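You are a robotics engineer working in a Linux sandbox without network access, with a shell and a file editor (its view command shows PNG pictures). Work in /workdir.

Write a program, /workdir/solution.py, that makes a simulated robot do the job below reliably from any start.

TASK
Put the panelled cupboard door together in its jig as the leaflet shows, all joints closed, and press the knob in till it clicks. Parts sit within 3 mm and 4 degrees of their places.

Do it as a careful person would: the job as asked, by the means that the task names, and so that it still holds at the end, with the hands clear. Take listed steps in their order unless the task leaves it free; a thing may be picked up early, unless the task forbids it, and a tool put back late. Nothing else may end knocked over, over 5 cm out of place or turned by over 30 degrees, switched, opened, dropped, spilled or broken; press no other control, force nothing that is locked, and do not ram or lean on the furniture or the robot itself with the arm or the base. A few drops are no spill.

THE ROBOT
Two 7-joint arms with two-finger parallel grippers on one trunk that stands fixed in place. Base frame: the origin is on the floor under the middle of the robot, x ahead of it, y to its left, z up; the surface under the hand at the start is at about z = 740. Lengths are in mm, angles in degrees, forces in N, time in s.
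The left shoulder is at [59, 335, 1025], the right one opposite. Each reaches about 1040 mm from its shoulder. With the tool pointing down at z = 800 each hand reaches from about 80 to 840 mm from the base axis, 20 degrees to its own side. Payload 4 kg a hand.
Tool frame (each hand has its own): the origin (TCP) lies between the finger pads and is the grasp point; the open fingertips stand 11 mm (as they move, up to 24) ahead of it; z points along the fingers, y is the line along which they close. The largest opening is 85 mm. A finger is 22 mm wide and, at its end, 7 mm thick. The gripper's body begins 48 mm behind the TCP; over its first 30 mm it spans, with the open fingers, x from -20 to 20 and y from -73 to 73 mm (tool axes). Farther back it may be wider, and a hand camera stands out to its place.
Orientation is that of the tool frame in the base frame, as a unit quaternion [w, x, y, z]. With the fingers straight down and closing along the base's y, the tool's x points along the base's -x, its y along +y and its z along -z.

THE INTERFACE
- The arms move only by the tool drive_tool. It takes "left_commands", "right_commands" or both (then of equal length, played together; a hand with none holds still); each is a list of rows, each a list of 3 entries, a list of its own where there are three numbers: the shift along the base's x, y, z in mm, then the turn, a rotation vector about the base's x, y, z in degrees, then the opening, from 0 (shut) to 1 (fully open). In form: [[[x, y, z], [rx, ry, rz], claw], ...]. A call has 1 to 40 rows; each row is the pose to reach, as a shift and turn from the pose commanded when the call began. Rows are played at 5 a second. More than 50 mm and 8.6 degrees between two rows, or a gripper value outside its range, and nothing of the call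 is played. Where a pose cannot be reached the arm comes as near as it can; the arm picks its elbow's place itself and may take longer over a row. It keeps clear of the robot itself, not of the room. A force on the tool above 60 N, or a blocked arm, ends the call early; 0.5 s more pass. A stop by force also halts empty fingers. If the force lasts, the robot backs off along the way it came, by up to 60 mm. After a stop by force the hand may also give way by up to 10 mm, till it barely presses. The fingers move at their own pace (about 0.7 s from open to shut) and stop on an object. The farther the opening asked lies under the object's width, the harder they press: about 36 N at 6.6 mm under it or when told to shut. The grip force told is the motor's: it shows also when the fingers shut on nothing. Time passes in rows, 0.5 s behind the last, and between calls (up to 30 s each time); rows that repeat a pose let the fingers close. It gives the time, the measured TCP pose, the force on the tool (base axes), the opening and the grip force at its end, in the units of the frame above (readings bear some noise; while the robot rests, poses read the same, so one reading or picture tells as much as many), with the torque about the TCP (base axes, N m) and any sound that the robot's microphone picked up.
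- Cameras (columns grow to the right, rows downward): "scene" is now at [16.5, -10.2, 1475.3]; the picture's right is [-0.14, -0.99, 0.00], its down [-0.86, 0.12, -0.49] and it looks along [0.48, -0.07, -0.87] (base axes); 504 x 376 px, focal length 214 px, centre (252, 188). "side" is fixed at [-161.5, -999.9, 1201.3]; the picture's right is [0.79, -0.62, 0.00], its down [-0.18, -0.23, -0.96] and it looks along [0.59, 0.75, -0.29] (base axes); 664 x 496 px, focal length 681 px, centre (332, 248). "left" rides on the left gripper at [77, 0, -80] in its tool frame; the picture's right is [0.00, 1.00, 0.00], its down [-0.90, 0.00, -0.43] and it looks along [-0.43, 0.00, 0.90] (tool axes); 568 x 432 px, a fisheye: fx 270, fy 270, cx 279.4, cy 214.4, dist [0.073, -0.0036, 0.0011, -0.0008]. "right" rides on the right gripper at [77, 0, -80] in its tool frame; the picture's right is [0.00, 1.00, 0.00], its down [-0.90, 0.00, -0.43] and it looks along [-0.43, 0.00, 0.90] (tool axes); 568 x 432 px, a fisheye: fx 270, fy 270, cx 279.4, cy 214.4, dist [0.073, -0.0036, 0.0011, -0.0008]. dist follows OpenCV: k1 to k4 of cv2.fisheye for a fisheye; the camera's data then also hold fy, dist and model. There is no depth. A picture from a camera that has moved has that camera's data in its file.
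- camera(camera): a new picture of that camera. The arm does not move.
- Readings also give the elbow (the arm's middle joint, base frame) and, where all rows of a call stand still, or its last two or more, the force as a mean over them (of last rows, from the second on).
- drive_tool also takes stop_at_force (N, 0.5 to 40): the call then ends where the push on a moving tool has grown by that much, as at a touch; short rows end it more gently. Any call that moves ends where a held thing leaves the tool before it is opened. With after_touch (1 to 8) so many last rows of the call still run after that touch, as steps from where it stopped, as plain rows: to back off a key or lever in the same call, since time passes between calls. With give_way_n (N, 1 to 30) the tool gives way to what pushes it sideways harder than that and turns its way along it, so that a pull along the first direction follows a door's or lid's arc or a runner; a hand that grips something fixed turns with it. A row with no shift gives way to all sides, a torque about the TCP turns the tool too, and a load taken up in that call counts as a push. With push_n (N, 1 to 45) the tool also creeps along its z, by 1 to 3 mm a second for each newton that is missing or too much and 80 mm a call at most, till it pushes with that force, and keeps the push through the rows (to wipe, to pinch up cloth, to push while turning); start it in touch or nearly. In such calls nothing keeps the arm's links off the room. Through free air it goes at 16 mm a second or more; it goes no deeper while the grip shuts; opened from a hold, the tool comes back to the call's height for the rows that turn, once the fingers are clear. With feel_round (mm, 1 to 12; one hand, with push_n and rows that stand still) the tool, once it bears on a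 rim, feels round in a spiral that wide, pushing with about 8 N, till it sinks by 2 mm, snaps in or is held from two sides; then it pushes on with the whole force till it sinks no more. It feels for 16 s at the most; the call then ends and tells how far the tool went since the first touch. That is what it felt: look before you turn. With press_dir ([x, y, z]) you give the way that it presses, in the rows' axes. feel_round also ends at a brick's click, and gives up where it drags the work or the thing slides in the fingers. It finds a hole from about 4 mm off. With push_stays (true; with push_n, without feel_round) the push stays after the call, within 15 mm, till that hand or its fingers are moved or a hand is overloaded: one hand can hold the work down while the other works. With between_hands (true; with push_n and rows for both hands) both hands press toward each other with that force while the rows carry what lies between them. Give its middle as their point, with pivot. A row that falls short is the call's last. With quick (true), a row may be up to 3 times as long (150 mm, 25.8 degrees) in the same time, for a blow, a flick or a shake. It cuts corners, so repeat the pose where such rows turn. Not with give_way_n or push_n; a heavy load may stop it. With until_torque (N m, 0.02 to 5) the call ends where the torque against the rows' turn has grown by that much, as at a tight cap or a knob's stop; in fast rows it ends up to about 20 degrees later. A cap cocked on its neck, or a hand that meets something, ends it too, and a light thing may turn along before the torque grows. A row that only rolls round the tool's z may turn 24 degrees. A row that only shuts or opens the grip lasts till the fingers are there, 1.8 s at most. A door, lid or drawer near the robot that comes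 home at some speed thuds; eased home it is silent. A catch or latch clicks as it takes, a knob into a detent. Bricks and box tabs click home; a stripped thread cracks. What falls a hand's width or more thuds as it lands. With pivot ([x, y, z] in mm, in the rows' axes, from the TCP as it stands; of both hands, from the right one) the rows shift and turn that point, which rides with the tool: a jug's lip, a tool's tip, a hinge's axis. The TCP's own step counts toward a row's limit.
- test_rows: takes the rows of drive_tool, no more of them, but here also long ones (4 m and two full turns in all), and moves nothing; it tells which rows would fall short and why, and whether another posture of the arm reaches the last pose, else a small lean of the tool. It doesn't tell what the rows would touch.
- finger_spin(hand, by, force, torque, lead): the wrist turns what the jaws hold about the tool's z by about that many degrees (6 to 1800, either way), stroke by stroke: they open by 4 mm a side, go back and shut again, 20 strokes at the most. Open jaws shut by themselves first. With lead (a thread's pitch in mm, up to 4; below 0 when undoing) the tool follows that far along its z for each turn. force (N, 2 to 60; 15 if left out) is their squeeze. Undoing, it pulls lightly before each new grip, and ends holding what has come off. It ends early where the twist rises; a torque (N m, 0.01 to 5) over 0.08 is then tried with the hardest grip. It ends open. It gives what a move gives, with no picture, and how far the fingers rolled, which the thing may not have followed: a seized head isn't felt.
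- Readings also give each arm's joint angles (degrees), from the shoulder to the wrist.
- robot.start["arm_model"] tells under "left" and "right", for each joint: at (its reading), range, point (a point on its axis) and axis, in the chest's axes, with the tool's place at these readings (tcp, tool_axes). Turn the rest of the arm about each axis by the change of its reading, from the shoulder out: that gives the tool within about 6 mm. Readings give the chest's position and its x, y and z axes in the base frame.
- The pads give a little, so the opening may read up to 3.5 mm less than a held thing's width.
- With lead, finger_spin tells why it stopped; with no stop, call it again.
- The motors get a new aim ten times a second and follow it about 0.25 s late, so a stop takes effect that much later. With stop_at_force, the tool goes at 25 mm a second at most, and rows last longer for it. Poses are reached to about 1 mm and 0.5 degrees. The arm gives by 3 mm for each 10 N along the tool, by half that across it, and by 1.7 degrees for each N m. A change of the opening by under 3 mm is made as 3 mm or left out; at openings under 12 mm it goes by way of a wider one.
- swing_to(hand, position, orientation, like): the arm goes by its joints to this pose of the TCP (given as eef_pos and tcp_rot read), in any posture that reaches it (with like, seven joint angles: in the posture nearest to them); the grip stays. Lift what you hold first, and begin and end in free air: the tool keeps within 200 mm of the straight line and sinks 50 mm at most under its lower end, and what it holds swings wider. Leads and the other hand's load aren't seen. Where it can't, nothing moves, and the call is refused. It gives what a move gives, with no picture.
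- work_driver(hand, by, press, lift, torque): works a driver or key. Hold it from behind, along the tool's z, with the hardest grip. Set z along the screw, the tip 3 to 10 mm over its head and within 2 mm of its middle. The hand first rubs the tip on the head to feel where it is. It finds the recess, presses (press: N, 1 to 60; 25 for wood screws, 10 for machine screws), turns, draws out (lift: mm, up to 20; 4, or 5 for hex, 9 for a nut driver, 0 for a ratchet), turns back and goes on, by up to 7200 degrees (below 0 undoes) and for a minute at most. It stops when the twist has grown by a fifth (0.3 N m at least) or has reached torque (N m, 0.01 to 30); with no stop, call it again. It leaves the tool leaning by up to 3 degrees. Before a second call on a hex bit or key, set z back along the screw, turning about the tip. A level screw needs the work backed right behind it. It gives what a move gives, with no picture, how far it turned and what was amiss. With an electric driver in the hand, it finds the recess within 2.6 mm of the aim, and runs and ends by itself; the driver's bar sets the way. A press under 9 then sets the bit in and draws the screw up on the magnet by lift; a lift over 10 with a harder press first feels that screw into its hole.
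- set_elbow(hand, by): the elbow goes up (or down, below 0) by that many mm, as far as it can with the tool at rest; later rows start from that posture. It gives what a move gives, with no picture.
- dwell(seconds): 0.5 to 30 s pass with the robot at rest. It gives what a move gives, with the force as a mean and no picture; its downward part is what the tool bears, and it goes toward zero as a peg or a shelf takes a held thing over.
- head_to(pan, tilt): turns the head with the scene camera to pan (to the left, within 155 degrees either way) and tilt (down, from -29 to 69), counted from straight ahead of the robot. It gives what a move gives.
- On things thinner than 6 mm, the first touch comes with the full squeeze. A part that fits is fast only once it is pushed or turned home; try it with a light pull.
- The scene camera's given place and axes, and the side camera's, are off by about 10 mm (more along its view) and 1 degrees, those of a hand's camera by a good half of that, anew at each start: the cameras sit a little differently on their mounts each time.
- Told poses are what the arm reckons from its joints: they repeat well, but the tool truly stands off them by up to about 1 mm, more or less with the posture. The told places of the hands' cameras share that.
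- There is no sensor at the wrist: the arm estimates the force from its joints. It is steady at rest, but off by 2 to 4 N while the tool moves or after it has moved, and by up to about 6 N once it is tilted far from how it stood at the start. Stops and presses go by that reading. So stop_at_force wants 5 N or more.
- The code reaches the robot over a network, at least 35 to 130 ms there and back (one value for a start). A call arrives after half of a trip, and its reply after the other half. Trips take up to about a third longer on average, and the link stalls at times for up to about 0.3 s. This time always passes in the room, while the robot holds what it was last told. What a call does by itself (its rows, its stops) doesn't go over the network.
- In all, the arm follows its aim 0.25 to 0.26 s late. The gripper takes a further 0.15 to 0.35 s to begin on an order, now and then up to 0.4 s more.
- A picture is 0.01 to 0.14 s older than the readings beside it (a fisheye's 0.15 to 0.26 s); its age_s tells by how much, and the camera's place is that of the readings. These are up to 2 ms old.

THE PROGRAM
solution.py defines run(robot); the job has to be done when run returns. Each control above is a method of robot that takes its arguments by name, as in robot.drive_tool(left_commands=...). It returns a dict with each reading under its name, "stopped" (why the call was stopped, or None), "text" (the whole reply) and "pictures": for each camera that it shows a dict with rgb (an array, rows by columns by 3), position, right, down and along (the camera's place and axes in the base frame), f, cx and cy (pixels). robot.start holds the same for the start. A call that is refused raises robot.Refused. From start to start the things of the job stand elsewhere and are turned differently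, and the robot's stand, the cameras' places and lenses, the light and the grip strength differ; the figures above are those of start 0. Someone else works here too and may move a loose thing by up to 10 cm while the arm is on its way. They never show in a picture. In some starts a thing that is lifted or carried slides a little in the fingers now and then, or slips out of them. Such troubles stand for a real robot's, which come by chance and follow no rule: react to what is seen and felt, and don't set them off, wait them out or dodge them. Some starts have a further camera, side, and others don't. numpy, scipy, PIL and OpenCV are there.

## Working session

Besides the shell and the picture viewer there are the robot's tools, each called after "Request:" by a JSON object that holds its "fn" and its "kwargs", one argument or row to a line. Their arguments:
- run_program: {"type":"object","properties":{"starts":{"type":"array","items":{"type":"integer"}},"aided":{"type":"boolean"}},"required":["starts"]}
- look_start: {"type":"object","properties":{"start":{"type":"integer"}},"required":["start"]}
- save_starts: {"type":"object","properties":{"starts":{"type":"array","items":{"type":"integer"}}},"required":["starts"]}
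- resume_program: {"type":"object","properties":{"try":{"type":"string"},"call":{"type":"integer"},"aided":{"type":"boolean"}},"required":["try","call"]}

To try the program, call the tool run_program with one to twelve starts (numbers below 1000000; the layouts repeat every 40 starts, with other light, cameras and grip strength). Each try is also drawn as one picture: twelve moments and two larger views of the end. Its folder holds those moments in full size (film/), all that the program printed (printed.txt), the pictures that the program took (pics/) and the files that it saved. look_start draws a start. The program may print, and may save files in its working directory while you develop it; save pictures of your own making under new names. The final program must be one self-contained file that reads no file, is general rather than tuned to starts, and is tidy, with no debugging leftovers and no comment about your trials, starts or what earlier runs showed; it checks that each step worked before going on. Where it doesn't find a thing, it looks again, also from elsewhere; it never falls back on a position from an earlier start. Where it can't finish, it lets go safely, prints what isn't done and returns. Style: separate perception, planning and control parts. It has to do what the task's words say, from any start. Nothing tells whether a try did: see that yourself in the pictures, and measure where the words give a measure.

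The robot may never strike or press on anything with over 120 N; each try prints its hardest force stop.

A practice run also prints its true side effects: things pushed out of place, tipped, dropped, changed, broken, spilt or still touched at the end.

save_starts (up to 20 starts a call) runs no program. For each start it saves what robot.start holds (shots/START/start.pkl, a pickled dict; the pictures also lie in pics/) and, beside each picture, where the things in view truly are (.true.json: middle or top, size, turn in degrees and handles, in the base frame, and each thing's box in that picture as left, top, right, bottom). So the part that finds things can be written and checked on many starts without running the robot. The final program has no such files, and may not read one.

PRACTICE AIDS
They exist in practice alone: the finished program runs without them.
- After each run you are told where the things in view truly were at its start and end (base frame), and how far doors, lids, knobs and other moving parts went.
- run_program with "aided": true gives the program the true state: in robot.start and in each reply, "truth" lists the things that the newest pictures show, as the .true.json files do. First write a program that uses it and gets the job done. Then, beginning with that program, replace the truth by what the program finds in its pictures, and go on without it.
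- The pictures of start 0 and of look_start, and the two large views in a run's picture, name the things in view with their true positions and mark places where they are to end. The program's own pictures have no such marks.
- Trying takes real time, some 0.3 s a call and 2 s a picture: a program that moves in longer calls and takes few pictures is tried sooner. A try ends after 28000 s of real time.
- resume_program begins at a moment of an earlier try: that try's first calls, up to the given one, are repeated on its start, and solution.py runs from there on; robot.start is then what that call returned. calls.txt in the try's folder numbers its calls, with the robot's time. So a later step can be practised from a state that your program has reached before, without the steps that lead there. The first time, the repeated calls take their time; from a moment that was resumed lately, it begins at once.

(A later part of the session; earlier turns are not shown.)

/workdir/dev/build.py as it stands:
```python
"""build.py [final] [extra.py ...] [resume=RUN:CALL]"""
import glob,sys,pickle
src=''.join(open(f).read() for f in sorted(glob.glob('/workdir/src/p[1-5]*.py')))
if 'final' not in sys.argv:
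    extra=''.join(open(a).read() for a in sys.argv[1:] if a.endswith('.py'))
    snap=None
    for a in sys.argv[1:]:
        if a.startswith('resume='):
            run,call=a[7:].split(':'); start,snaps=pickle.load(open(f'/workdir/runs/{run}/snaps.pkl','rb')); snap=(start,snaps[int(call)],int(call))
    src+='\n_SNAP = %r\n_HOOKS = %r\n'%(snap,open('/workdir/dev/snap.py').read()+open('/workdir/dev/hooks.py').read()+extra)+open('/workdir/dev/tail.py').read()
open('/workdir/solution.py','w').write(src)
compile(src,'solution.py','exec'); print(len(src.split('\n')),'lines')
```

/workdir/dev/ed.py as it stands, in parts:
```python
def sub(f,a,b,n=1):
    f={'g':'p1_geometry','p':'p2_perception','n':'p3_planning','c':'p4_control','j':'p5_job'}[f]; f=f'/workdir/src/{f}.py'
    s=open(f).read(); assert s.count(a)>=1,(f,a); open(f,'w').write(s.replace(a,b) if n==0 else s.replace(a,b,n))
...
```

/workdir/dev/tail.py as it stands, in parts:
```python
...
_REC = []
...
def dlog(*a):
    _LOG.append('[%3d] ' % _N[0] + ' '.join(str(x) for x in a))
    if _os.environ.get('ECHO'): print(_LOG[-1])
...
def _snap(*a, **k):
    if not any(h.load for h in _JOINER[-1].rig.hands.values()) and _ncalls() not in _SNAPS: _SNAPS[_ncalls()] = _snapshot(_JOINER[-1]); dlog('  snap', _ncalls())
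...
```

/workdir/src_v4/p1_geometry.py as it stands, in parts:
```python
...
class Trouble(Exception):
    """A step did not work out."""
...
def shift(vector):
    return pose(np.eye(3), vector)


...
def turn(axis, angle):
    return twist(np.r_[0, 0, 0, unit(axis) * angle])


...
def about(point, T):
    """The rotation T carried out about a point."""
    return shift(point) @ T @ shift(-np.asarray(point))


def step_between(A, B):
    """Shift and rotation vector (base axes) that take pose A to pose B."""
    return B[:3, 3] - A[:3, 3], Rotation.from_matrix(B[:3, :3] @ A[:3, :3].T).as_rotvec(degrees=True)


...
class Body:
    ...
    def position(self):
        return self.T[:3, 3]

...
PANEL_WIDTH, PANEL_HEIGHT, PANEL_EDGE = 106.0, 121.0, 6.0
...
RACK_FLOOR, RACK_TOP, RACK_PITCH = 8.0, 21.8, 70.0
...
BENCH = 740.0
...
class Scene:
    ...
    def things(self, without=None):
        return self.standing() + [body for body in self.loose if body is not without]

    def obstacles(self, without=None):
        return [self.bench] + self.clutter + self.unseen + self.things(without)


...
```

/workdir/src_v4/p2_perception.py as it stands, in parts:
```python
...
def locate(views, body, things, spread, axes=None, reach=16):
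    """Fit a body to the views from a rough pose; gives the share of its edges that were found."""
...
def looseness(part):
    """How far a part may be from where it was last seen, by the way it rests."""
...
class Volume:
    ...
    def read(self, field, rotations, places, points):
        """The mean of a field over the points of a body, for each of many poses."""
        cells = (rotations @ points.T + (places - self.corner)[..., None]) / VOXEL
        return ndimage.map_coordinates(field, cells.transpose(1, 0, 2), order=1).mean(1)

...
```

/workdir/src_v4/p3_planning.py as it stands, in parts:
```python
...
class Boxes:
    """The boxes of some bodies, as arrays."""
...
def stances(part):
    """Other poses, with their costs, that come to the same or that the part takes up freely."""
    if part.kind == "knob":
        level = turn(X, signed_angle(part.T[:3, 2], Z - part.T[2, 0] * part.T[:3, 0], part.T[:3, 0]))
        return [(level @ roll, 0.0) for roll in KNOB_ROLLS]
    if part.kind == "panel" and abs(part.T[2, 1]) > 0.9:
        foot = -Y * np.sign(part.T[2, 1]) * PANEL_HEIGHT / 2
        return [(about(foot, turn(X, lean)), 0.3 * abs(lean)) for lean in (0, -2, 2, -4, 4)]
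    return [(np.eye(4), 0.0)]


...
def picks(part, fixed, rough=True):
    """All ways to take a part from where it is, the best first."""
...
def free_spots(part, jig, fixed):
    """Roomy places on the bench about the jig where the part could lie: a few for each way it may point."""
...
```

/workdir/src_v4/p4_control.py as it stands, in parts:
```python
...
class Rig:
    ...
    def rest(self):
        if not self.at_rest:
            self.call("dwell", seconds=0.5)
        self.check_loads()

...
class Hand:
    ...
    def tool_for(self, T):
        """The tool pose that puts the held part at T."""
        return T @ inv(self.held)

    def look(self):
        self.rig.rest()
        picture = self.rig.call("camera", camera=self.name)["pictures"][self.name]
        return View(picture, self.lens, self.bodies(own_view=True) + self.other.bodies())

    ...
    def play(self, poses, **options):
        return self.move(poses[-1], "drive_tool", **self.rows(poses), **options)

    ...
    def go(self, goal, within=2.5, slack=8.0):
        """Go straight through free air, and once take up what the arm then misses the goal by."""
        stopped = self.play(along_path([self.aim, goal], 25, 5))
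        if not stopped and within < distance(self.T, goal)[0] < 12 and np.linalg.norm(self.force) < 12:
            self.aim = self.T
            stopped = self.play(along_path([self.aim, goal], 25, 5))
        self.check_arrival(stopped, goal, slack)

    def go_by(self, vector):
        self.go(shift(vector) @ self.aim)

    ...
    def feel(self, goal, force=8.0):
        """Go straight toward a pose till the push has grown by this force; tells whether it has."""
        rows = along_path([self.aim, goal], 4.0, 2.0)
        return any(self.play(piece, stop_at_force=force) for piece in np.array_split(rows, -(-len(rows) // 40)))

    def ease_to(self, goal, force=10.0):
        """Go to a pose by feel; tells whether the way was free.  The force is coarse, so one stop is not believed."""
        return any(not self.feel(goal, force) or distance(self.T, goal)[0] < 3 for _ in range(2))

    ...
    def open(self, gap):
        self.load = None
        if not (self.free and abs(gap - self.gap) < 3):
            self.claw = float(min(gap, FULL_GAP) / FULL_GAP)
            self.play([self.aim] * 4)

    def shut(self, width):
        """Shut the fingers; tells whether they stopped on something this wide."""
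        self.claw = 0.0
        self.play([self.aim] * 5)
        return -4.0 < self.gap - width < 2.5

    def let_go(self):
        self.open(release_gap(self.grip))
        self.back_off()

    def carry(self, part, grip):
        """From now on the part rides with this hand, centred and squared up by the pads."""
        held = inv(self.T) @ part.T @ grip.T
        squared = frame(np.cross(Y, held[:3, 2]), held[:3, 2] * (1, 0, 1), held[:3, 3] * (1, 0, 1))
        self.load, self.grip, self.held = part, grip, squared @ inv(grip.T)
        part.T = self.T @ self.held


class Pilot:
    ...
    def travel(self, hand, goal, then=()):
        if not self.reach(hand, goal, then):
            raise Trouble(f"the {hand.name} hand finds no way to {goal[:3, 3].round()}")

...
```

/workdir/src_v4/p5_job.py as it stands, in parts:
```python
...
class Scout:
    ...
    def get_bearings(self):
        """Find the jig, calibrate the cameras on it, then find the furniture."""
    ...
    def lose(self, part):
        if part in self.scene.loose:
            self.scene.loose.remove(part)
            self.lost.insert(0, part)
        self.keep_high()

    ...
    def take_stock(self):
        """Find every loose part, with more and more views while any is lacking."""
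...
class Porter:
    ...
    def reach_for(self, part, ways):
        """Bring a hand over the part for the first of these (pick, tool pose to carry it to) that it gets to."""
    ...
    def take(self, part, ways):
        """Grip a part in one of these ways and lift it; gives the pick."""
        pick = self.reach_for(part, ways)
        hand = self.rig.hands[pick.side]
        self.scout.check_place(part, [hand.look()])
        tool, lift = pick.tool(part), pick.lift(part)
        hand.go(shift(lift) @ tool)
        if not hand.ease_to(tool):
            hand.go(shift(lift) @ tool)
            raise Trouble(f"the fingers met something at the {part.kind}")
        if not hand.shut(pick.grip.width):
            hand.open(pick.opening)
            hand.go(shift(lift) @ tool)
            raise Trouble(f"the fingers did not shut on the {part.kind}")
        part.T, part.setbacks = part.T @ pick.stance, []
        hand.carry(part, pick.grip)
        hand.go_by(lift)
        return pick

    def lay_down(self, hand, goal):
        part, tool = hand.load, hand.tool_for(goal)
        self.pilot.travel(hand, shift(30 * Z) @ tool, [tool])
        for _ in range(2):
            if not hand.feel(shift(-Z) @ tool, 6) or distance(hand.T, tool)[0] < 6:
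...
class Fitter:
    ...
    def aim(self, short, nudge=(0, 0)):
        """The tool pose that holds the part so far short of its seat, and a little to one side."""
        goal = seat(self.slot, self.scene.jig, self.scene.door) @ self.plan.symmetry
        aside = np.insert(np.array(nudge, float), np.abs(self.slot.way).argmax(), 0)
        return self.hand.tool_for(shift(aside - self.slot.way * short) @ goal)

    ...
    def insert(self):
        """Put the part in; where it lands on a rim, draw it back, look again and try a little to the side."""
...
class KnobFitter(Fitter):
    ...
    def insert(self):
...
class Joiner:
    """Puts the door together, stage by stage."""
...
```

```bash
cd /workdir; grep -h "TAKE panel \[ 7[6-9]" runs/0{1,2}*/log.txt | cut -c1-110 | awk '{print $4,$5,$(NF-7),$(NF-6),$(NF-5),$(NF-4)}' | sort | uniq -c | head -20; for r in 64 71 69; do echo == $r; n=$(grep -n "DROP knob" runs/022_start$r/log.txt | head -1 | cut -d: -f1); tail -n +$n runs/022_start$r/log.txt | grep -E "DROP|TROUBLE|STRAY|TAKE|LAY|SHOVE|stock knob|feel|place" | cut -c1-170 | head -24; done
```

```text
      1 [ 777.97 0.06 -0.44 -0.9 ]
      1 [ 779.9 [ 0.06 -0.4 -0.92]
      1 [ 779.94 [ 0.06 -0.4 -0.91]
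      1 [ 780.07 [ 0.04 -0.4 -0.91]
      1 [ 780.23 [ 0.07 -0.4 -0.91]
      1 [ 780.35 [ 0.07 -0.4 -0.91]
      1 [ 782.29 [ 0.05 -0.41 -0.91]
      1 [ 782.49 [ 0.03 0.21 -0.98]
      1 [ 782.56 [ 0.07 -0.41 -0.91]
      1 [ 782.6 -1 cost 2.3 toolz
      1 [ 783.12 [ 0.06 -0.41 -0.91]
      1 [ 783.15 [ 0.06 -0.41 -0.91]
      6 [ 784.21 [ 0.94 -0. -0.34]
== 64
[664] DROP knob [347.48  38.15 816.51] [-104.31   34.91   28.16]
[666] TROUBLE the knob slipped out of the left hand (last fit 0.86 70)
[706]   stock knob [354.57  89.86 750.3 ] [-0.01 -0.01  1.  ] [-0.    1.    0.01]
[706] SHOVE knob [354.57  89.86 750.3 ]
[715]   place [-1.07 -0.1   0.01] [-0.59 -0.34  0.53] match 0.82 80
[716]   feel left (8,) False went [  0.1  -0.5 -55.3] left [0.1  0.27 0.34] F [-1.5  0.9  0.4]
[717]   feel left (7,) False went [  6.2 -36.1   0.2] left [ 0.32 -0.07  0.14] F [-1.1  1.3  0.7]
[754]   stock knob [359.28  60.09 750.01] [-0.01  0.01  1.  ] [ 0.    1.   -0.01]
[754] SHOVE knob [359.28  60.09 750.01]
[763]   place [-1.12 -0.42 -0.03] [ 0.1  -0.27 -0.17] match 0.77 81
[764]   feel left (8,) False went [  0.    0.4 -54.2] left [ 0.11 -0.11 -0.46] F [-0.5 -0.1  1. ]
[765]   feel left (7,) False went [  6.2 -36.8  -0.3] left [ 0.33  0.25 -0.16] F [-3.3  2.5 -0.6]
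[825] STRAY knob [358.16  59.67] (array([363.99,  29.95, 750.05]), array([ 1., -0.,  0.]))
[825]   stock knob [363.99  29.95 750.05] [-0.  0.  1.] [-1.   -0.09 -0.  ]
[825] SHOVE knob [363.99  29.95 750.05]
[835]   place [-0.52 -0.81 -0.01] [1.11 0.28 0.46] match 0.80 81
[836]   feel left (8,) False went [  0.3   0.4 -55.8] left [-0.   -0.45  0.24] F [-1.7  1.   0.1]
[837]   feel left (7,) False went [36.9 -0.4  0. ] left [ 0.1  -0.05  0.24] F [-1.7  2.7 -0.2]
[876]   stock knob [394.02  31.52 750.47] [-0. -0.  1.] [0. 1. 0.]
[876] SHOVE knob [394.02  31.52 750.47]
[885]   place [-0.93 -1.12 -0.04] [ 0.49 -0.26  0.54] match 0.79 81
[886]   feel left (8,) False went [  0.3  -0.2 -55. ] left [-0.1   0.32  0.04] F [-1.6 -0.2 -1. ]
[887]   feel left (7,) False went [37.2  0.3 -0.1] left [-0.3   0.02  0.14] F [-2.1 -0.2  1.3]
[928]   stock knob [426.69  31.95 750.64] [ 0. -0.  1.] [0. 1. 0.]
== 71
[292] DROP knob [677.34 -98.92 813.59] [-39.57 -30.56  25.42]
[294] TROUBLE the knob slipped out of the right hand (last fit 0.92 74)
[337]   stock knob [ 671.19 -172.56  753.31] [ 0.22  0.94 -0.25] [-0.97  0.23  0.01]
[337] TAKE knob [ 671.19 -172.56  753.31] -1 cost 0.2 toolz [ 0.    0.01 -1.  ] w 29 open 45 rough
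[345]   place [ 0.24 -0.36 -0.  ] [ 0.66 -0.24  1.  ] match 0.95 73
[347]   feel right (10.0,) False went [ -0.3  -0.4 -33.9] left [0.14 0.1  0.21] F [-1.3  0.2 -0.8]
[349] LAY knob [378.93 -45.21 754.  ] [-0.49  0.84 -0.24]
[354]   feel right (6,) False went [ -0.1  -0.5 -30.2] left [-0.17  0.41 -0.31] F [-0.4  0.6 -1.6]
[358] TROUBLE the knob is not where it should be (last fit 1.00 72)
[396]   stock knob [389.37 -38.78 753.41] [-0.64  0.73 -0.25] [-0.75 -0.66  0.  ]
[396] TAKE middle rail [477.04 -71.64 749.99] -1 cost 0.0 toolz [-0.02  0.71 -0.71] w 36 open 52 
[402]   place [-0.27  0.31 -0.  ] [-0.    0.    0.04] match 0.98 132
[404]   feel right (10.0,) False went [  0.8  -0.3 -33.8] left [-0.52  0.24 -0.48] F [-0.2  2.2  0.1]
[427]   feel right (8,) True went [  0.    0.4 -21.2] left [-0.25 -0.17 -5.59] F [-0.1 -0.4 -0.1]
[428]   feel right (18,) False went [ 0.2  0.1 -0.2] left [-0.45 -0.27 -8.39] F [-3.2 -2.6 12.6]
[433] TAKE end rail [ 464.57 -218.11  750.  ] -1 cost 0.5 toolz [ 0.64 -0.3  -0.71] w 36 open 52 
[443]   place [ 0.16 -0.48 -0.  ] [0.   0.   0.25] match 0.95 132
[445]   feel right (10.0,) False went [  0.5   0.3 -33.5] left [-0.87 -0.34 -0.27] F [-0.3 -1.  -0.6]
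[449] DROP end rail [ 447.93 -108.62  809.  ] [-15.64 108.88  25.17]
[451] TROUBLE the end rail slipped out of the right hand (last fit 0.95 132)
[492]   place [-0.08 -2.22  0.  ] [ 0.    0.   -0.16] match 0.98 186
[492]   stock knob [389.37 -38.78 753.41] [-0.64  0.73 -0.25] [-0.75 -0.66  0.  ]
[492] TAKE end rail [ 447.09 -111.32  750.  ] -1 cost 0.1 toolz [ 0.64 -0.29 -0.71] w 36 open 52 
[503]   place [-0.58  0.73 -0.  ] [0.  0.  0.1] match 0.97 132
== 69
[284] DROP knob [572.85  98.44 838.48] [-108.78   16.33   52.41]
[286] TROUBLE the knob slipped out of the left hand (last fit 0.90 82)
[346] STRAY knob [572.85  98.44] None
[421] TAKE middle rail [ 479.17 -215.04  750.  ] -1 cost 0.1 toolz [-0.5   0.01 -0.87] w 36 open 52 
[426]   place [-0.24 -0.9  -0.  ] [-0.   -0.    0.18] match 0.99 132
[428]   feel right (10.0,) False went [ -0.1   0.  -33.6] left [-0.26  0.09 -0.38] F [-2.7  0.1 -1.4]
[453]   feel right (8,) True went [ -0.3   0.4 -20.7] left [-0.04 -0.33 -5.53] F [-0.2 -1.  -1.1]
[454]   feel right (18,) False went [ 0.2  0.1 -0.3] left [-0.24 -0.43 -8.23] F [-3.4 -2.5  9.5]
[459] TAKE end rail [ 449.77 -298.29  750.  ] -1 cost 0.3 toolz [-0.47 -0.18 -0.87] w 36 open 52 
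[465]   place [-0.62 -0.46 -0.  ] [-0.    0.   -0.04] match 1.00 132
[467]   feel right (10.0,) False went [ -0.3  -0.2 -34.3] left [-0.05  0.19  0.22] F [-0.9 -0.1 -0.9]
[492]   feel right (8,) True went [  0.   -0.8 -21.1] left [-0.37  0.04 -5.46] F [-1.9 -1.4  0. ]
[493]   feel right (18,) False went [ 0.3  0.1 -0.2] left [-0.67 -0.06 -8.26] F [-5.  -3.7 11.8]
[498] TAKE end rail [465.46 -40.18 750.  ] -1 cost 0.1 toolz [-0.37  0.33 -0.87] w 36 open 52 
[512]   place [ 0.5   0.05 -0.  ] [0.   0.   0.21] match 1.00 132
[514]   feel right (10.0,) False went [  0.4  -0.1 -33.8] left [-0.13  0.13 -0.28] F [-2.4 -0.3 -0.5]
[535]   feel right (8,) False went [  0.5   0.9 -21.5] left [-0.35 -0.71 -5.19] F [-1.6 -2.8  4.5]
[536]   feel right (18,) False went [-0.1  0.   0. ] left [-0.25 -0.71 -8.19] F [-3.  -2.9  8.2]
[541] TAKE panel [ 682.2  -263.99  808.5 ] -1 cost 0.0 toolz [ 0.    0.21 -0.98] w 14 open 30 
[552]   place [0. 0. 0.] [0. 0. 0.] match 0.55 189
[554]   feel right (10.0,) False went [  0.5   0.2 -50.4] left [-0.03 -0.46 -0.06] F [-1.8 -0.5 -1.2]
[558] DROP panel [ 682.56 -244.48  896.18] [ 0.13 20.   38.  ]
[560] TROUBLE the panel slipped out of the right hand (last fit 0.55 189)
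[627] STRAY knob [572.85  98.44] None
```

```bash
cd /workdir; cat dev/drops.py; cat dev/hooks.py | head -120; sed -n 395,470p src/p2_perception.py
```

```text
_DR={'n':{}, 'rng':None}
_ODDS={'panel':0.6,'knob':0.45,'stile':0.2,'rail':0.15}
def _drop(pick,st,me,part,ways):
    h=me.rig.hands[pick.side]
    if _DR['rng'] is None: _DR['rng']=np.random.default_rng(int(abs(sum(_REC[0].first['right_eef_pos'])*1000+_REC[0].first['left_eef_pos'][0]*77)))
    rng=_DR['rng']; fam=part.family
    if _DR['n'].get(fam,0)>=1 or rng.random()>_ODDS[fam]: return
    _DR['n'][fam]=_DR['n'].get(fam,0)+1
    to=unit((me.scene.jig.position-(120,0,0)-h.T[:3,3])*(1,1,0)); fixed=Boxes(me.scene.obstacles(part)+h.other.bodies())
    for _ in range(8):
        v=turn(Z,rng.uniform(-70,70))[:3,:3]@to*rng.choice([0,20,50,110])+Z*rng.uniform(0,55)
        path=[shift(Z*v[2])@h.aim,shift(v)@h.aim]
        if clearance(along_path([h.aim]+path,8,5),h.boxes(),fixed).min()>6 and np.isfinite(strain(h.side,path)).all():
            h.go(path[0]); h.go(path[1]); break
    dlog('DROP',part.kind,part.position,v)
    h.load=None; h.claw=min(1.0,(h.gap+7)/85); h.play([h.aim]*4); h.claw=0.0; h.play([h.aim]*6); h.load=part
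    me.rig.check_loads()
_wrap(Porter,'take',after=_drop)
_FR=[None]
_wrap(_G,'fit',before=lambda v,f,*a,**k: _FR.__setitem__(0,f))
_wrap(_G,'calibrate',lambda r,s,v,j,l: dlog('calibrate %.2f'%r,len(v),j.position,_rv(j.T),[x.mount for x in l]))
_wrap(Scout,'take_stock',lambda r,s,me,*a: [dlog('  stock',b.kind,b.position,b.T[:3,0],b.T[:3,1]) for b in me.scene.loose]+[dlog('  clutter',[(b.position[:2].round().tolist(),b.shape.boxes[0,1].round().tolist()) for b in me.scene.clutter])])
_wrap(_G,'groove_depth',lambda r,s,*a: dlog('  groove %.2f'%r))
_wrap(_G,'likeliest',lambda r,s,v,g,t,*a: g[0][0].kind=='knob' and dlog('  likeliest',g[0][0].kind,r.position if r else None))
_wrap(Joiner,'install',before=lambda me,pl: dlog('INSTALL',pl[0].slot.name,'%.1f'%pl[0].cost))
_wrap(Porter,'lay_down',before=lambda me,h,g: dlog('LAY',h.load.kind,g[:3,3],g[:3,0]))
_wrap(Porter,'hand_over',before=lambda me,h,p: dlog('HANDOVER',p.meeting[:3,3],p.meeting[:3,0],p.pick.grip.T[:3,3],p.grip.T[:3,3]))
_wrap(Scout,'measure_load',before=lambda me,h,*a,**k: h.held.copy(),after=lambda r,s,me,h,v,*a,**k: dlog('  load',len(v),'moved(tool)',(h.held@inv(s))[:3,3],_rv(h.held@inv(s)),'match %.2f %.2f'%(_FR[0][0].match,_FR[0][0].proof),_FR[0][0].count,'err',_FR[0][0].error[:3],'cam',[np.abs(x.offset[:3]).max().round(1).item() for x in v],'rest',[round(f.match,2) for f in _FR[0][1:]]))
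_wrap(Scout,'check_place',before=lambda me,p,v: p.T.copy(),after=lambda r,s,me,p,v: dlog('  place',*step_between(s,p.T),'match %.2f'%_FR[0][0].match,_FR[0][0].count))
_wrap(Hand,'feel',before=lambda h,*a: h.T.copy(),after=lambda r,s,h,g,*a: dlog('  feel',h.name,a,r,'went',h.T[:3,3]-s[:3,3],'left',g[:3,3]-h.T[:3,3],'F',h.force))
_wrap(Fitter,'short_of_seat',after=lambda r,*a: dlog('  short %.2f'%r))
_wrap(Trouble,'__init__',before=lambda me,*a: dlog('TROUBLE',*a,'(last fit %.2f %d)'%(_FR[0][0].match,_FR[0][0].count) if _FR[0] else ''))
_wrap(Pilot,'try_travel',after=lambda r,s,me,h,g,*a,**k: r or dlog('  no way',h.name,h.T[:3,3].round(),g[:3,3].round(),g[:3,2]))
_wrap(Pilot,'view_of',after=lambda r,s,me,p,t,*a,**k: dlog('  post',r and unit(r[0].T[:3,3]-np.atleast_2d(p).mean(0)),unit(t)))
def _sw(r,s,h,g,q):
    e=np.abs(h.joints-q).max()
    if e>15: dlog('  swing off',h.name,q.round(),h.joints.round())
_wrap(Hand,'swing',after=_sw)
_wrap(Porter,'take',before=lambda me,p,o: dlog('TAKE',p.kind,p.position,o[0][0].side,'cost %.1f'%o[0][0].cost,'toolz',o[0][0].tool(p)[:3,2],'w %.0f'%o[0][0].grip.width,'open %.0f'%o[0][0].opening,'rough'*o[0][0].grip.rough),after=lambda r,s,me,p,o: dlog('  taken option',[x[0] for x in o].index(r),'gap',me.rig.hands[r.side].gap,me.rig.hands[r.side].joints.round()))
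_wrap(Scout,'looks_home',after=lambda r,s,me,v,p,sl: dlog('  looks_home',r,_FR[0][0].value,'%.2f'%_FR[0][0].match,_FR[0][0].count))
_wrap(Closer,'close',after=lambda r,s,me,p,sl,v: dlog('CLOSED',sl.name))
_wrap(Closer,'push',before=lambda me,p,sl: dlog('PUSH',sl.name))
_wrap(Hand,'shut',after=lambda r,s,h,w: dlog('  shut',h.name,'%.1f'%w,h.gap,h.force))
_wrap(Hand,'with_other',after=lambda r,s,h,*a: dlog('  press',h.T[:3,3],h.force,h.other.T[:3,3],h.other.force))

_wrap(Porter,'shove',before=lambda me,p: dlog('SHOVE',p.kind,p.position))
_wrap(Pilot,'approach',after=lambda r,s,*a: dlog('  approach',r[0].name,r[1][:3,3],r[1][:3,2],r[1][:3,1],*r[2:]))
_wrap(_G,'find_stray',after=lambda r,s,v,k,p,*a: dlog('STRAY',k,p[:2],r and (r.position,r.T[2,:3])))
_wrap(KnobFitter,'probe',after=lambda r,s,me,n: dlog('  probe',np.round(n,1),r,me.hand.T[:3,3],me.hand.force,me.helper.T[:3,3],me.helper.force))
_wrap(_G,'presence',after=lambda r,s,v,b,t: (r<PRESENT.get(b.family,0)+0.12 or b.kind=='panel') and r>0.3 and dlog('    presence',b.kind,b.position.round(),'%.2f'%r))
    return free.match


FLAT = on_bench(3, 2.5)
RACKED = (1, 3, 0.1, 0.1, 1.2, 0.6)
SURE = 0.6
PRESENT = {"stile": 0.7, "rail": 0.7, "panel": 0.4, "knob": 0.5}


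def nearest_views(views, body, things, count=6):
    """The views that show most of a body, and largest."""
    others = [thing for thing in things if thing is not body]
    points = apply(body.T, body.shape.skin[::len(body.shape.skin) // 24 + 1])
    worth = [view.sees(points, others).mean() / np.linalg.norm(view.T[:3, 3] - body.position) for view in views]
    return [views[k] for k in np.argsort(worth)[::-1][:count] if worth[k] > 0]


def locate(views, body, things, spread, axes=None, reach=16):
    """Fit a body to the views from a rough pose; gives the share of its edges that were found."""
    views = nearest_views(views, body, things)
    free = Free(body, spread, axes)
    if reach:
        search(views, free, things, reach)
    fit(views, [free], things)
    return free.match if free.count > 20 else 0.0


def looseness(part):
    """How far a part may be from where it was last seen, by the way it rests."""
    if part.kind == "knob":
        return 2, 2, 0.3, 2, 2, 5
    if np.abs(part.T[2, :3]).max() < 0.999:
        return (2,) * 6
    return RACKED if part.kind == "panel" and abs(part.T[2, 2]) < 0.5 else FLAT


def presence(views, body, things):
    """How surely the views show a body at its pose: wood all over it, and edges round its outer outline."""
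    others, filled, rimmed = [thing for thing in things if thing is not body], [], []
    for view in nearest_views(views, body, things):
        colours, eye = view.colours(), view.T[:3, 3]
        edges = Edges(view, colours, body, things, 4)
        inner = apply(body.T, body.shape.core)
        inner = inner[view.sees(inner, others)]
        if len(edges.points) and len(inner):
            outer = edges.outline & ~hidden(3 * edges.points - 2 * eye, eye, body, -0.7)
            slack = np.maximum(1.3, 1.1 * np.linalg.norm(edges.gradient, axis=1))
            rimmed.append(np.column_stack([np.abs(edges.peaks()[0]).min(1) < slack, edges.weight])[outer])
            filled.append(warmth(lookup(colours, view.project(inner))) > 0.12)
    if not filled:
        return 0.0
    found, weights = np.concatenate(rimmed).T
    return float(found @ weights / (weights.sum() + 3) * np.concatenate(filled).mean() ** 3)


def likeliest(views, guesses, things, least=SURE):
    """Of several (body, spread, handicap) guesses, the body that fits best, if any does."""
    scored = [(locate(views, body, things, spread), handicap, body) for body, spread, handicap in guesses]
    scored = [(match - handicap, body) for match, handicap, body in scored if match > least]
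    return max(scored, key=lambda pair: pair[0])[1] if scored else None


def find_furniture(views, scene):
    """Find the shelf behind the jig and the rack beside it."""
    shelf = Body("shelf", scene.jig.T @ shift((210, 30, 0)))
    locate(views, shelf, [scene.jig], on_bench(10, 1))
    scene.furniture = [shelf, obstacle("wall", shelf.T, (125, 210), span(900), (0, 900))]
    level = Slice(views, BENCH + RACK_TOP - 4)
    guesses = best_matches(level.oak, outline(SHAPES["rack"])[:1], np.arange(-20, 21, 5.0), count=3, least=0.3)
    for _, T in guesses:
        rack = Body("rack", shift(Z * BENCH) @ T)
        if locate(views, rack, scene.standing() + racked_panels(rack), on_bench(5, 2.5)) > SURE:
            scene.rack = rack
            return
```

```bash
cd /workdir; cat dev/tail.py; cat dev/snap.py | head -60; ls dev; sed -n 520,694p src/p2_perception.py
```

```text
# ---------------- dev only ----------------
import pickle as _pk, time as _time, traceback as _tb, os as _os, functools as _ft
np.set_printoptions(precision=2, suppress=True, linewidth=200)
_LOG = []
_N = [0]
_REC = []
_SNAPS = {}
def _ncalls(): return (_SNAP[2] if _SNAP else 0) + sum(not isinstance(t[2], tuple) for t in _REC[0].tape)
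def dlog(*a):
    _LOG.append('[%3d] ' % _N[0] + ' '.join(str(x) for x in a))
    if _os.environ.get('ECHO'): print(_LOG[-1])
class _Rec:
    def __init__(s, robot):
        s._r = robot; s.first = robot.start; s.start = _SNAP[0] if _SNAP else robot.start; s.Refused = robot.Refused; s.tape = []; _REC[:] = [s]
    def __getattr__(s, name):
        def f(**kw):
            _N[0] += 1
            try: rep = getattr(s._r, name)(**kw)
            except s.Refused as e:
                s.tape.append((name, kw, ('refused', str(e)))); dlog('REFUSED', name, e); raise
            s.tape.append((name, kw, rep))
            if rep.get('stopped') and 'as was asked' not in rep['stopped']: dlog('  STOPPED:', rep['stopped'][:200])
            if name == 'test_rows' and 'short' in rep['text']: dlog('  oracle:', rep['text'][:170])
            if rep.get('heard'): dlog('  SOUND', rep['heard'])
            return rep
        return f
def _rv(T): return Rotation.from_matrix(T[:3, :3]).as_rotvec(degrees=True)
def _wrap(owner, name, after=None, before=None):
    g = owner if isinstance(owner, dict) else None
    old = g[name] if g is not None else getattr(owner, name)
    @_ft.wraps(old)
    def new(*a, **k):
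        st = before(*a, **k) if before else None
        r = old(*a, **k)
        if after: after(r, st, *a, **k)
        return r
    if g is not None: g[name] = new
    else: setattr(owner, name, new)
_G = globals()
exec(_HOOKS)
_JOINER = []
_wrap(Joiner, '__init__', after=lambda r, s, me, *a: _JOINER.append(me))
def _snap(*a, **k):
    if not any(h.load for h in _JOINER[-1].rig.hands.values()) and _ncalls() not in _SNAPS: _SNAPS[_ncalls()] = _snapshot(_JOINER[-1]); dlog('  snap', _ncalls())
if not _os.environ.get('REPLAY'):
    _wrap(Joiner, 'advance', before=_snap); _wrap(Scout, 'take_stock', before=_snap)
if _SNAP:
    def _resume(me):
        me.rig.read(_REC[0].first); _restore(me.rig, me.scene, _SNAP[1])
        me.up_to_date = _SNAP[1].get('fresh', True); me.fixtures = list(me.scene.clutter)
        if len(me.scene.furniture) < 2: me.scene.furniture.append(obstacle('wall', me.scene.furniture[0].T, (125, 210), span(900), (0, 900)))
        _restore_scout(me, _SNAP[1])
        if '_after_resume' in _G: _after_resume(_JOINER[-1])
    Scout.get_bearings = _resume
def _plain(v):
    if isinstance(v, dict): return {k: _plain(x) for k, x in v.items() if k not in ('pictures', 'text')}
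    if isinstance(v, (list, tuple)): return [_plain(x) for x in v]
    return v.tolist() if hasattr(v, 'tolist') else v
_run = run
def run(robot):
    rec = _Rec(robot); t0 = _time.process_time()
    try: _run(rec)
    except BaseException as e:
        if not isinstance(e, StopIteration): print(_tb.format_exc()[-1200:])
        dlog(_tb.format_exc())
        if _os.environ.get('ECHO'): raise
    finally:
        if not _os.environ.get('REPLAY'):
            dlog('cpu', round(_time.process_time() - t0), 'clock', [t[2]['clock'] for t in rec.tape if isinstance(t[2], dict) and 'clock' in t[2]][-1:], 'pics', sum(t[0] == 'camera' for t in rec.tape))
            open('log.txt', 'w').write('\n'.join(_LOG) + '\n')
            _pk.dump((rec.first, rec.tape), open('tape.pkl', 'wb')); _pk.dump((_plain(rec.start), _SNAPS), open('snaps.pkl', 'wb'))
def _snapshot(J):
    sc = J.scene
    B = lambda b: b and (b.kind, b.T.tolist(), None if b.kind in SHAPES else b.shape.boxes.tolist())
    return dict(jig=B(sc.jig), rack=B(sc.rack), furniture=[B(b) for b in sc.furniture], clutter=[B(b) for b in sc.clutter],
                loose=[B(b) for b in sc.loose], door={n: B(b) for n, b in sc.door.items()},
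                fresh=J.scout.up_to_date, lost=[B(b) for b in J.scout.lost], fixtures=[B(b) for b in J.scout.fixtures],
                hands={s: (h.lens.mount.tolist(), h.lens.gains.tolist(), h.claw, h.aim.tolist()) for s, h in J.rig.hands.items()})
def _restore(rig, sc, S):
    B = lambda b: b and Body(b[0], np.array(b[1]), b[2] and Shape([block(*zip(*x)) for x in b[2]], has_edges=False))
    sc.jig, sc.rack = B(S['jig']), B(S['rack'])
    for k in ('furniture', 'clutter', 'loose'): setattr(sc, k, [B(b) for b in S[k]])
    sc.door = {n: B(b) for n, b in S['door'].items()}
    for s, (m, g, c, a) in S['hands'].items():
        h = rig.hands[s]; h.lens.mount, h.lens.gains, h.claw, h.aim = np.array(m), np.array(g, np.float32), c, np.array(a)
def _restore_scout(me, S):
    B = lambda b: b and Body(b[0], np.array(b[1]), b[2] and Shape([block(*zip(*x)) for x in b[2]], has_edges=False))
    if 'lost' in S: me.lost, me.fixtures = [B(b) for b in S['lost']], [B(b) for b in S['fixtures']]
    if not me.up_to_date: me.keep_high()
base.py
build.py
cases.pkl
dbg.py
dims.py
drops.py
ed.py
geo.py
grab.py
hooks.py
lg.sh
maps.py
mock.py
mock_extra.py
mont.py
replay.py
snap.py
survey0.py
tail.py

def knob_places(level, unexplained):
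    patches = blots((level.warm > 0.35) & unexplained, 160, 1500)
    patches = [p for p in patches if level.walnut[p].mean() > 0.5 * level.warm[p].mean()]
    return [level_points(BENCH + 12)[patch].mean(0) for patch in patches]


def unexplained(scene, margin):
    """The part of the map, before the shelf's back, that no known thing covers."""
    free = np.broadcast_to((MAP_X < scene.jig.position[0] + 260)[:, None], (len(MAP_X), len(MAP_Y))).copy()
    for body in scene.things():
        for low, high in body.shape.boxes[body.kind == "jig":]:
            corners = apply(body.T, list(itertools.product(*zip(low, high))))
            if corners[:, 2].min() < BENCH + 30:
                free &= ~footprint(*floor_rectangle(corners), margin)
    return free


def floor_rectangle(points):
    """The smallest rectangle on the floor under the points, as a pose and an outline."""
    centre, size, angle = cv2.minAreaRect(points[:, :2].astype(np.float32))
    return shift((*centre, 0)) @ turn(Z, angle), [(span(size[0] / 2), span(size[1] / 2))]


def find_clutter(level, scene):
    """Boxes round everything coloured on the bench that is not a known thing."""
    clutter = []
    for patch in blots((level.warm > 0.3) & unexplained(scene, 9), 300):
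        T, [(xs, ys)] = floor_rectangle(level_points(0)[patch])
        solids = [block(span(xs[1] + 1), span(ys[1] + 1), (0, 24))]
        if min(xs[1], ys[1]) > 40:
            solids.append(block(span(xs[1] - 12), span(ys[1] - 12), (0, 48)))
        clutter.append(Body("clutter", shift(Z * BENCH) @ T, Shape(solids, has_edges=False)))
    return clutter


# ---- Finding a part that lies anyhow -----------------------------------------

VOXEL = 3.0


def edge_distances(rgb):
    """For each pixel, how many pixels away the nearest edge is."""
    scale = 1000 / 8 / (cv2.blur(rgb.mean(-1), (5, 5))[..., None] + 25)
    dx, dy = ((cv2.Sobel(rgb, -1, *order) * scale).astype(np.int16) for order in ((1, 0), (0, 1)))
    return cv2.distanceTransform(255 - cv2.Canny(dx, dy, 14, 28, L2gradient=True), cv2.DIST_L2, 5)


class Volume:
    """The space over the bench about a place: where all views leave room for wood, and where they show edges."""

    def __init__(self, views, place, radius, things, dark):
        counts = 3 * np.ceil(np.array([2 * radius, 2 * radius, 190]) / VOXEL / 3).astype(int)
        self.corner = np.r_[place[:2] - radius, BENCH - 1.5 * VOXEL]
        points = self.corner + VOXEL * np.moveaxis(np.indices(counts), 0, -1)
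        witnesses, denials, edges = np.zeros((3, *counts), np.float32)
        for view in views:
            coarse, pixels, rgb = points[1::3, 1::3, 1::3], view.project(points), view.colours(0.9)
            seen = view.sees(coarse.reshape(-1, 3)).reshape(coarse.shape[:3])
            seen = ndimage.binary_erosion(seen, border_value=1)
            seen[seen] = view.sees(coarse[seen] + Z * VOXEL, things)
            seen = seen.repeat(3, 0).repeat(3, 1).repeat(3, 2)
            wood = warmth(rgb) * np.clip((redness(rgb) - 0.56) / 0.06, 0, 1) if dark else warmth(rgb)
            size = np.linalg.norm(points - view.T[:3, 3], axis=-1) / view.focal[0]
            witnesses += seen
            denials += seen * np.clip(1 - 3.5 * lookup(cv2.dilate(wood, None), pixels), 0, 1)
            edges += seen * np.exp(-(lookup(edge_distances(rgb), pixels) * size / 2.2) ** 2)
        depth = np.min([outside(points, body) for body in things] + [points[..., 2] - BENCH], 0)
        self.room = np.where(depth < -1, -1, np.where(witnesses > 1, np.exp(-denials), 0.4)).astype(np.float32)
        self.fresh = (depth > 3) * (witnesses > 1) * ndimage.maximum_filter(self.room, 2)
        self.edges = self.fresh * (edges / (witnesses + 1)) ** 2

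    def read(self, field, rotations, places, points):
        """The mean of a field over the points of a body, for each of many poses."""
        cells = (rotations @ points.T + (places - self.corner)[..., None]) / VOXEL
        return ndimage.map_coordinates(field, cells.transpose(1, 0, 2), order=1).mean(1)

    def poses(self, shape, count=8):
        """The poses at which a shape lies best in the wood and on the edges, as (score, pose)."""
        random = np.random.default_rng(0)
        rims = shape.points[random.permutation(len(shape.points))[:70]]
        inner = shape.core[:40]
        weights = (self.fresh * ndimage.gaussian_filter(self.edges, 5)).ravel().astype(float) + 1e-12
        cells = random.choice(len(weights), 200000, p=weights / weights.sum())
        places = self.corner + VOXEL * np.column_stack(np.unravel_index(cells, self.room.shape))
        rotations = Rotation.random(len(cells), random).as_matrix()
        scores = self.read(self.room, rotations, places, inner[:16])
        for blur, step, kept in ((2.0, 8.0, 2500), (1.0, 4.0, 800), (0.4, 1.5, 250)):
            edges = ndimage.gaussian_filter(self.edges, blur) * (1 + blur) ** 1.5

            def score(rotations, places):
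                return self.read(edges, rotations, places, rims) + 0.5 * self.read(self.room, rotations, places, inner)

            best = np.argsort(-scores)[:kept]
            rotations, places = rotations[best], places[best]
            scores = score(rotations, places)
            for _ in range(40):
                steps = random.normal(size=(kept, 6)) * step * random.uniform(0.1, 1, (kept, 1))
                tried = Rotation.from_rotvec(steps[:, 3:] * 1.6 / shape.radius).as_matrix() @ rotations, places + steps[:, :3]
                new = score(*tried)
                better = new > scores
                rotations[better], places[better], scores[better] = tried[0][better], tried[1][better], new[better]
        found = []
        for k in np.argsort(-scores):
            T = pose(rotations[k], places[k])
            if len(found) < count and all(outside(apply(T, rims), Body("part", other, shape)).max() > 5 for _, other in found):
                found.append((float(scores[k]), T))
        return found


def outside(points, body):
    """How far the points lie outside a body's boxes; below zero they are within."""
    local = apply(inv(body.T), points)
    return np.min([np.maximum(low - local, local - high).max(-1) for low, high in body.shape.boxes], 0)


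def find_stray(views, kind, place, things, fixtures):
    """A part of this kind near a place, however it lies or leans; None if none is made out."""
    shape = SHAPES[kind]
    views = nearest_views(views, Body(kind, shift(np.r_[place[:2], BENCH + 40])), things, 12)
    found = []
    for score, T in Volume(views, place, shape.radius + 85, things + fixtures, kind == "knob").poses(shape):
        part = Body(kind, T)
        for spread in (4.0, 2.0):
            locate(views, part, things, (spread,) * 3 + (80 * spread / shape.radius,) * 3, reach=24)
        worth = presence(views, part, things)
        found += [(worth + 0.3 * score, part)] * (worth > max(PRESENT[kind], 0.55))
    return max(found, key=lambda pair: pair[0])[1] if found else None


# ---- Telling the parts apart -------------------------------------------------

def edge_face(bar, side, across):
    """Points on one of a bar's two long edges: stations along it by the given places across it."""
    reach = bar.shape.boxes[0, 1, 0] - 8
    grid = np.broadcast_arrays(np.linspace(-reach, reach, 24)[:, None], side * (WIDTH / 2 + 0.1), np.array(across)[None])
    return apply(bar.T, np.stack(grid, -1))


def groove_sign(views, bar, side, things):
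    """Whether an edge is grooved (1) or plain (-1); 0 where no view shows it well enough."""
    across = np.arange(-8, 8.1, 0.5)
    points, votes = edge_face(bar, side, across), []
    for view in views:
        pixels = view.project(points)
        along, over = unit(np.gradient(pixels[:, 16], axis=0)), pixels[:, -1] - pixels[:, 0]
        tall = np.abs(over[:, 0] * along[:, 1] - over[:, 1] * along[:, 0])
        good = (tall > 12) & view.sees(points[:, ::8].reshape(-1, 3), things, bar).reshape(len(points), -1).all(1)
        if good.sum() >= 6:
            shade = np.log(lookup(view.colours(0.4), pixels[good]).mean((0, 2)) + 6)
            votes.append((tall[good].mean(), groove_depth(across, shade)))
    if not votes:
        return 0
    depth = max(votes)[1]
    return 1 if depth > 0.3 else -1 if depth < 0.12 else 0


def groove_depth(across, shade):
    """How much darker the middle of an edge gets than the line between its lips."""
    lips = [shade[np.abs(across - place) <= 1].mean() for place in (-6, 6)]
    return float((np.interp(across, (-6, 6), lips) - shade)[np.abs(across) <= 3.5].max())


def hole_sign(views, stile, things):
    """Whether the stile, if it lies so, shows its hole (1), plainly does not (-1), or that is unseen (0)."""
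    angles = np.radians(np.arange(0, 360, 45))
    circle = np.column_stack([np.cos(angles), np.sin(angles), 0 * angles])
    points = apply(stile.T, HOLE_PLACE + 0.2 * Z + np.concatenate([1.2 * circle, 7.5 * circle]))
    shades = []
    for view in views:
        sight = view.T[:3, 3] - points.mean(0)
        if unit(sight) @ stile.T[:3, 2] > 0.5 and np.linalg.norm(sight) < 400 and view.sees(points, things, stile).all():
            grey = lookup(view.colours(0.4), view.project(points)).mean(1)
            shades.append(grey[:8].mean() / np.median(grey[8:]))
    return 0 if not shades else 1 if np.median(shades) < 0.75 else -1
```

```bash
cd /workdir; cat dev/ed.py; cat > dev/x_flat.py <<'E'
def _truth(name):
    for nm,k,r in _REC[0].tape[::-1]:
        if isinstance(r,dict) and r.get('truth'):
            return [(t.get('centre'),t.get('yaw'),t.get('tilt')) for t in r['truth'] if name in t['name']]
def _flatten(J):
    sc=J.scene
    part=min([p for p in sc.loose if p.kind=='panel'],key=lambda p:p.position[0])
    opts=[p for p in picks(part,Boxes(sc.obstacles(part))) if p.grip.width<20]
    pick=J.porter.take(part,[(p,None) for p in opts]); h=J.rig.hands[pick.side]
    others=Boxes([b for b in sc.obstacles(part) if b is not sc.bench])
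    spot=free_spots(part,sc.jig,others)[0][1]; dlog('spot',spot[:3,3])
    foot=np.r_[spot[:2,3]+(50,0),BENCH+3]
    T=part.T.copy(); T[:3,3]=foot+Z*60.5
    T=about(foot,turn(Y,-25))@T
    J.pilot.travel(h,shift(30*Z)@h.tool_for(T)); h.go(h.tool_for(T)); h.open(40); h.go_by(-70*h.aim[:3,2])
    J.scout.lose(part); J.scout.up_to_date=False; J.scout.take_stock(); dlog('truth',_truth('panel'))
def _try(J,pre,opening=85,down=0):
    sc=J.scene
    part=min([p for p in sc.loose if p.kind=='panel'],key=lambda p:p.position[2])
    opts=picks(part,Boxes(sc.obstacles(part))); dlog('opts',len(opts),[(round(o.cost,1),o.grip.width) for o in opts[:4]])
    part.setbacks=[]
    pick=J.porter.reach_for(part,[(p,None) for p in opts]); h=J.rig.hands[pick.side]
    v=[h.look()]; m=locate(v,part,sc.things(),looseness(part)); dlog('match',m,part.position,_truth('panel'))
    tool=pick.tool(part); h.open(opening); h.go(shift(34*Z)@tool); h.ease_to(tool); dlog('at',h.T[:3,3],h.force,h.gap)
    if pre: h.feel(shift(-14*Z)@tool,pre); J.rig.rest(); dlog('pressed',h.T[:3,3],h.force)
    if down: h.go(shift(-down*Z)@tool)
    h.look()
    ok=h.shut(72); dlog('VARIANT',pre,opening,down,'shut',ok,h.gap,h.T[:3,3],h.force); h.look()
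    if ok:
        h.go(shift(25*Z)@tool); J.rig.rest(); h.look(); dlog('lifted gap',h.gap,_truth('panel'))
        h.feel(shift(Z)@tool,6)
    h.open(85); h.go(shift(50*Z)@tool)
def _work(J):
    J.scout.get_bearings()
    if not _SNAP:
        J.scout.take_stock(); _flatten(J); _snap()
    for a in ((0,85,0),(0,80,1.5),(6,85,0),(6,80,0)):
        try: _try(J,*a)
        except Trouble as t: dlog('fail',t)
Joiner.work=_work
E
python dev/build.py dev/x_flat.py
```

```text
def sub(f,a,b,n=1):
    f={'g':'p1_geometry','p':'p2_perception','n':'p3_planning','c':'p4_control','j':'p5_job'}[f]; f=f'/workdir/src/{f}.py'
    s=open(f).read(); assert s.count(a)>=1,(f,a); open(f,'w').write(s.replace(a,b) if n==0 else s.replace(a,b,n))
def cut(f,a,b,new):
    f={'g':'p1_geometry','p':'p2_perception','n':'p3_planning','c':'p4_control','j':'p5_job'}[f]; f=f'/workdir/src/{f}.py'
    s=open(f).read(); i=s.index(a); j=s.index(b,i) if b else len(s); open(f,'w').write(s[:i]+new+s[j:])
2960 lines
```

Request:
{"fn": "run_program", "kwargs": {
  "starts": [0],
  "aided": true
}}

```text
start 0: the program ran to its end; ended at 244 s after 112 calls; force stops 0; side effects: pd panel is still touched; picture: runs/023_start0/film.png
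truly, at the start (base frame, mm): plain oak stile middle [618.0, 327.0, 750.0], turned -4.0 degrees; drilled oak stile middle [503.0, 204.0, 750.0], turned -16.0 degrees; oak end rail middle [449.0, -24.0, 750.0], turned -102.0 degrees; oak end rail middle [471.0, -351.0, 750.0], turned 112.0 degrees; oak double grooved rail middle [466.0, -152.0, 750.0], turned -149.0 degrees; raised ash panel middle [613.0, -315.0, 808.0], turned -90.0 degrees; raised ash panel middle [683.0, -315.0, 808.0], turned -90.0 degrees; turned walnut knob middle [373.0, -135.0, 751.0], turned -102.0 degrees; yellow duster middle [573.0, -497.0, 765.0], its own corners [[450.0, -554.0, 761.0], [402.0, -488.0, 761.0], [698.0, -437.0, 774.0], [745.0, -509.0, 761.0]], 37% lying open; polished walnut board middle [573.0, -497.0, 750.0], turned -90.0 degrees
truly, at the end (base frame, mm): plain oak stile middle [618.0, 327.0, 750.0], turned -4.0 degrees; drilled oak stile middle [503.0, 204.0, 750.0], turned -16.0 degrees; oak end rail middle [449.0, -24.0, 750.0], turned -102.0 degrees; oak end rail middle [471.0, -351.0, 750.0], turned 112.0 degrees; oak double grooved rail middle [466.0, -152.0, 750.0], turned -149.0 degrees; raised ash panel middle [613.0, -314.0, 859.0], turned -90.0 degrees; raised ash panel middle [683.0, -315.0, 808.0], turned -90.0 degrees; turned walnut knob middle [373.0, -135.0, 751.0], turned -102.0 degrees; yellow duster middle [573.0, -497.0, 765.0], its own corners [[450.0, -554.0, 761.0], [402.0, -488.0, 761.0], [698.0, -437.0, 774.0], [745.0, -509.0, 761.0]], 37% lying open; polished walnut board middle [573.0, -497.0, 750.0], turned -90.0 degrees; leaflet middle [937.0, -10.0, 953.0], turned -90.0 degrees
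Traceback (most recent call last):
  File "solution.py", line 2950, in run
    try: _run(rec)
         ~~~~^^^^^
  File "solution.py", line 2875, in run
    joiner.work()
    ~~~~~~~~~~~^^
  File "<string>", line 86, in _work
  File "<string>", line 61, in _flatten
IndexError: list index out of range
```

```bash
cd /workdir; cat > /tmp/e.py <<'E'
import sys; sys.path.insert(0,'/workdir/dev')
from ed import *
sub('n','''        foot = -Y * np.sign(part.T[2, 1]) * PANEL_HEIGHT / 2
        return [(about(foot, turn(X, lean)), 0.3 * abs(lean)) for lean in (0, -2, 2, -4, 4)]''',
'''        foot = -Y * np.sign(part.T[2, 1]) * (PANEL_HEIGHT - RACK_TOP + RACK_FLOOR) / 2
        return [(about(foot, turn(X, lean)), 0.3 * abs(lean) + 4 * (abs(lean) > 3)) for lean in (0, -1.5, 1.5, -2.9, 2.9, -4, 4)]''')
sub('j','''        if not hand.shut(pick.grip.width):
            hand.open(pick.opening)
            hand.go(shift(lift) @ tool)
            raise Trouble(f"the fingers did not shut on the {part.kind}")
        part.T, part.setbacks = part.T @ pick.stance, []
        hand.carry(part, pick.grip)
        hand.go_by(lift)
        return pick
''','''        if not hand.shut(pick.grip.width):
            hand.open(pick.opening)
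            hand.go(shift(lift) @ tool)
            raise Trouble(f"the fingers did not shut on the {part.kind}")
        lying, part.T = part.T, part.T @ pick.stance
        hand.carry(part, pick.grip)
        if not hand.ease_to(shift(lift) @ hand.aim, 16):
            hand.let_go()
            part.T = lying
            raise Trouble(f"the {part.kind} is stuck")
        part.setbacks = []
        return pick
''')
sub('c','''        """Shut the fingers; tells whether they stopped on something this wide."""
        self.claw = 0.0
        self.play([self.aim] * 5)
''','''        """Shut the fingers, and follow a thing that stands fast; tells whether they stopped on something this wide."""
        before, self.claw = self.T, 0.0
        self.play([self.aim] * 5)
        drawn = step_between(before, self.T)[0] @ self.T[:3, 1]
        if abs(drawn) > 0.6:
            self.go_by(drawn * self.T[:3, 1])
''')
E
python /tmp/e.py
python - <<'E'
s=open('/workdir/dev/x_flat.py').read()
s=s.replace("""    if not _SNAP:
        J.scout.take_stock(); _flatten(J); _snap()""","""    if any(p.kind=='panel' and p.position[2]>790 for p in J.scene.loose):
        _flatten(J); _snap()""")
open('/workdir/dev/x_flat.py','w').write(s)
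E
python dev/build.py dev/x_flat.py resume=022_start66:321
```

```text
2967 lines
```

Request:
{"fn": "resume_program", "kwargs": {
  "try": "022_start66",
  "call": 321,
  "aided": true
}}

```text
start 66: the program ran to its end; ended at 587 s after 26 calls; force stops 0; side effects: none; picture: runs/024_start66/film.png
truly, at the start (base frame, mm): plain oak stile middle [665.0, 241.0, 750.0], turned 9.0 degrees; drilled oak stile middle [654.0, 152.0, 750.0], turned 1.0 degrees; oak end rail middle [572.0, -122.0, 750.0], turned -89.0 degrees; oak end rail middle [587.0, -361.0, 750.0], turned -66.0 degrees; oak double grooved rail middle [547.0, -260.0, 750.0], turned 108.0 degrees; raised ash panel middle [713.0, -365.0, 808.0], turned -90.0 degrees; raised ash panel middle [783.0, -365.0, 808.0], turned -90.0 degrees; turned walnut knob middle [485.0, -32.0, 751.0], turned 92.0 degrees
truly, at the end (base frame, mm): plain oak stile middle [718.0, -90.0, 770.0], turned -90.0 degrees; drilled oak stile middle [654.0, 152.0, 750.0], turned 1.0 degrees; oak end rail middle [719.0, 42.0, 843.0], turned -90.0 degrees; oak end rail middle [719.0, -222.0, 843.0], turned 90.0 degrees; oak double grooved rail middle [718.0, -90.0, 843.0], turned -90.0 degrees; raised ash panel middle [718.0, -24.0, 842.0], turned -90.0 degrees; raised ash panel middle [783.0, -365.0, 808.0], turned -90.0 degrees; turned walnut knob middle [485.0, -32.0, 751.0], turned 92.0 degrees; yellow duster middle [673.0, -547.0, 765.0], its own corners [[550.0, -604.0, 761.0], [502.0, -538.0, 761.0], [798.0, -487.0, 774.0], [845.0, -559.0, 761.0]], 37% lying open; polished walnut board middle [673.0, -547.0, 750.0], turned -90.0 degrees
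Giving up, since the panel is stuck.
Not done: right panel, top stile, knob.
```

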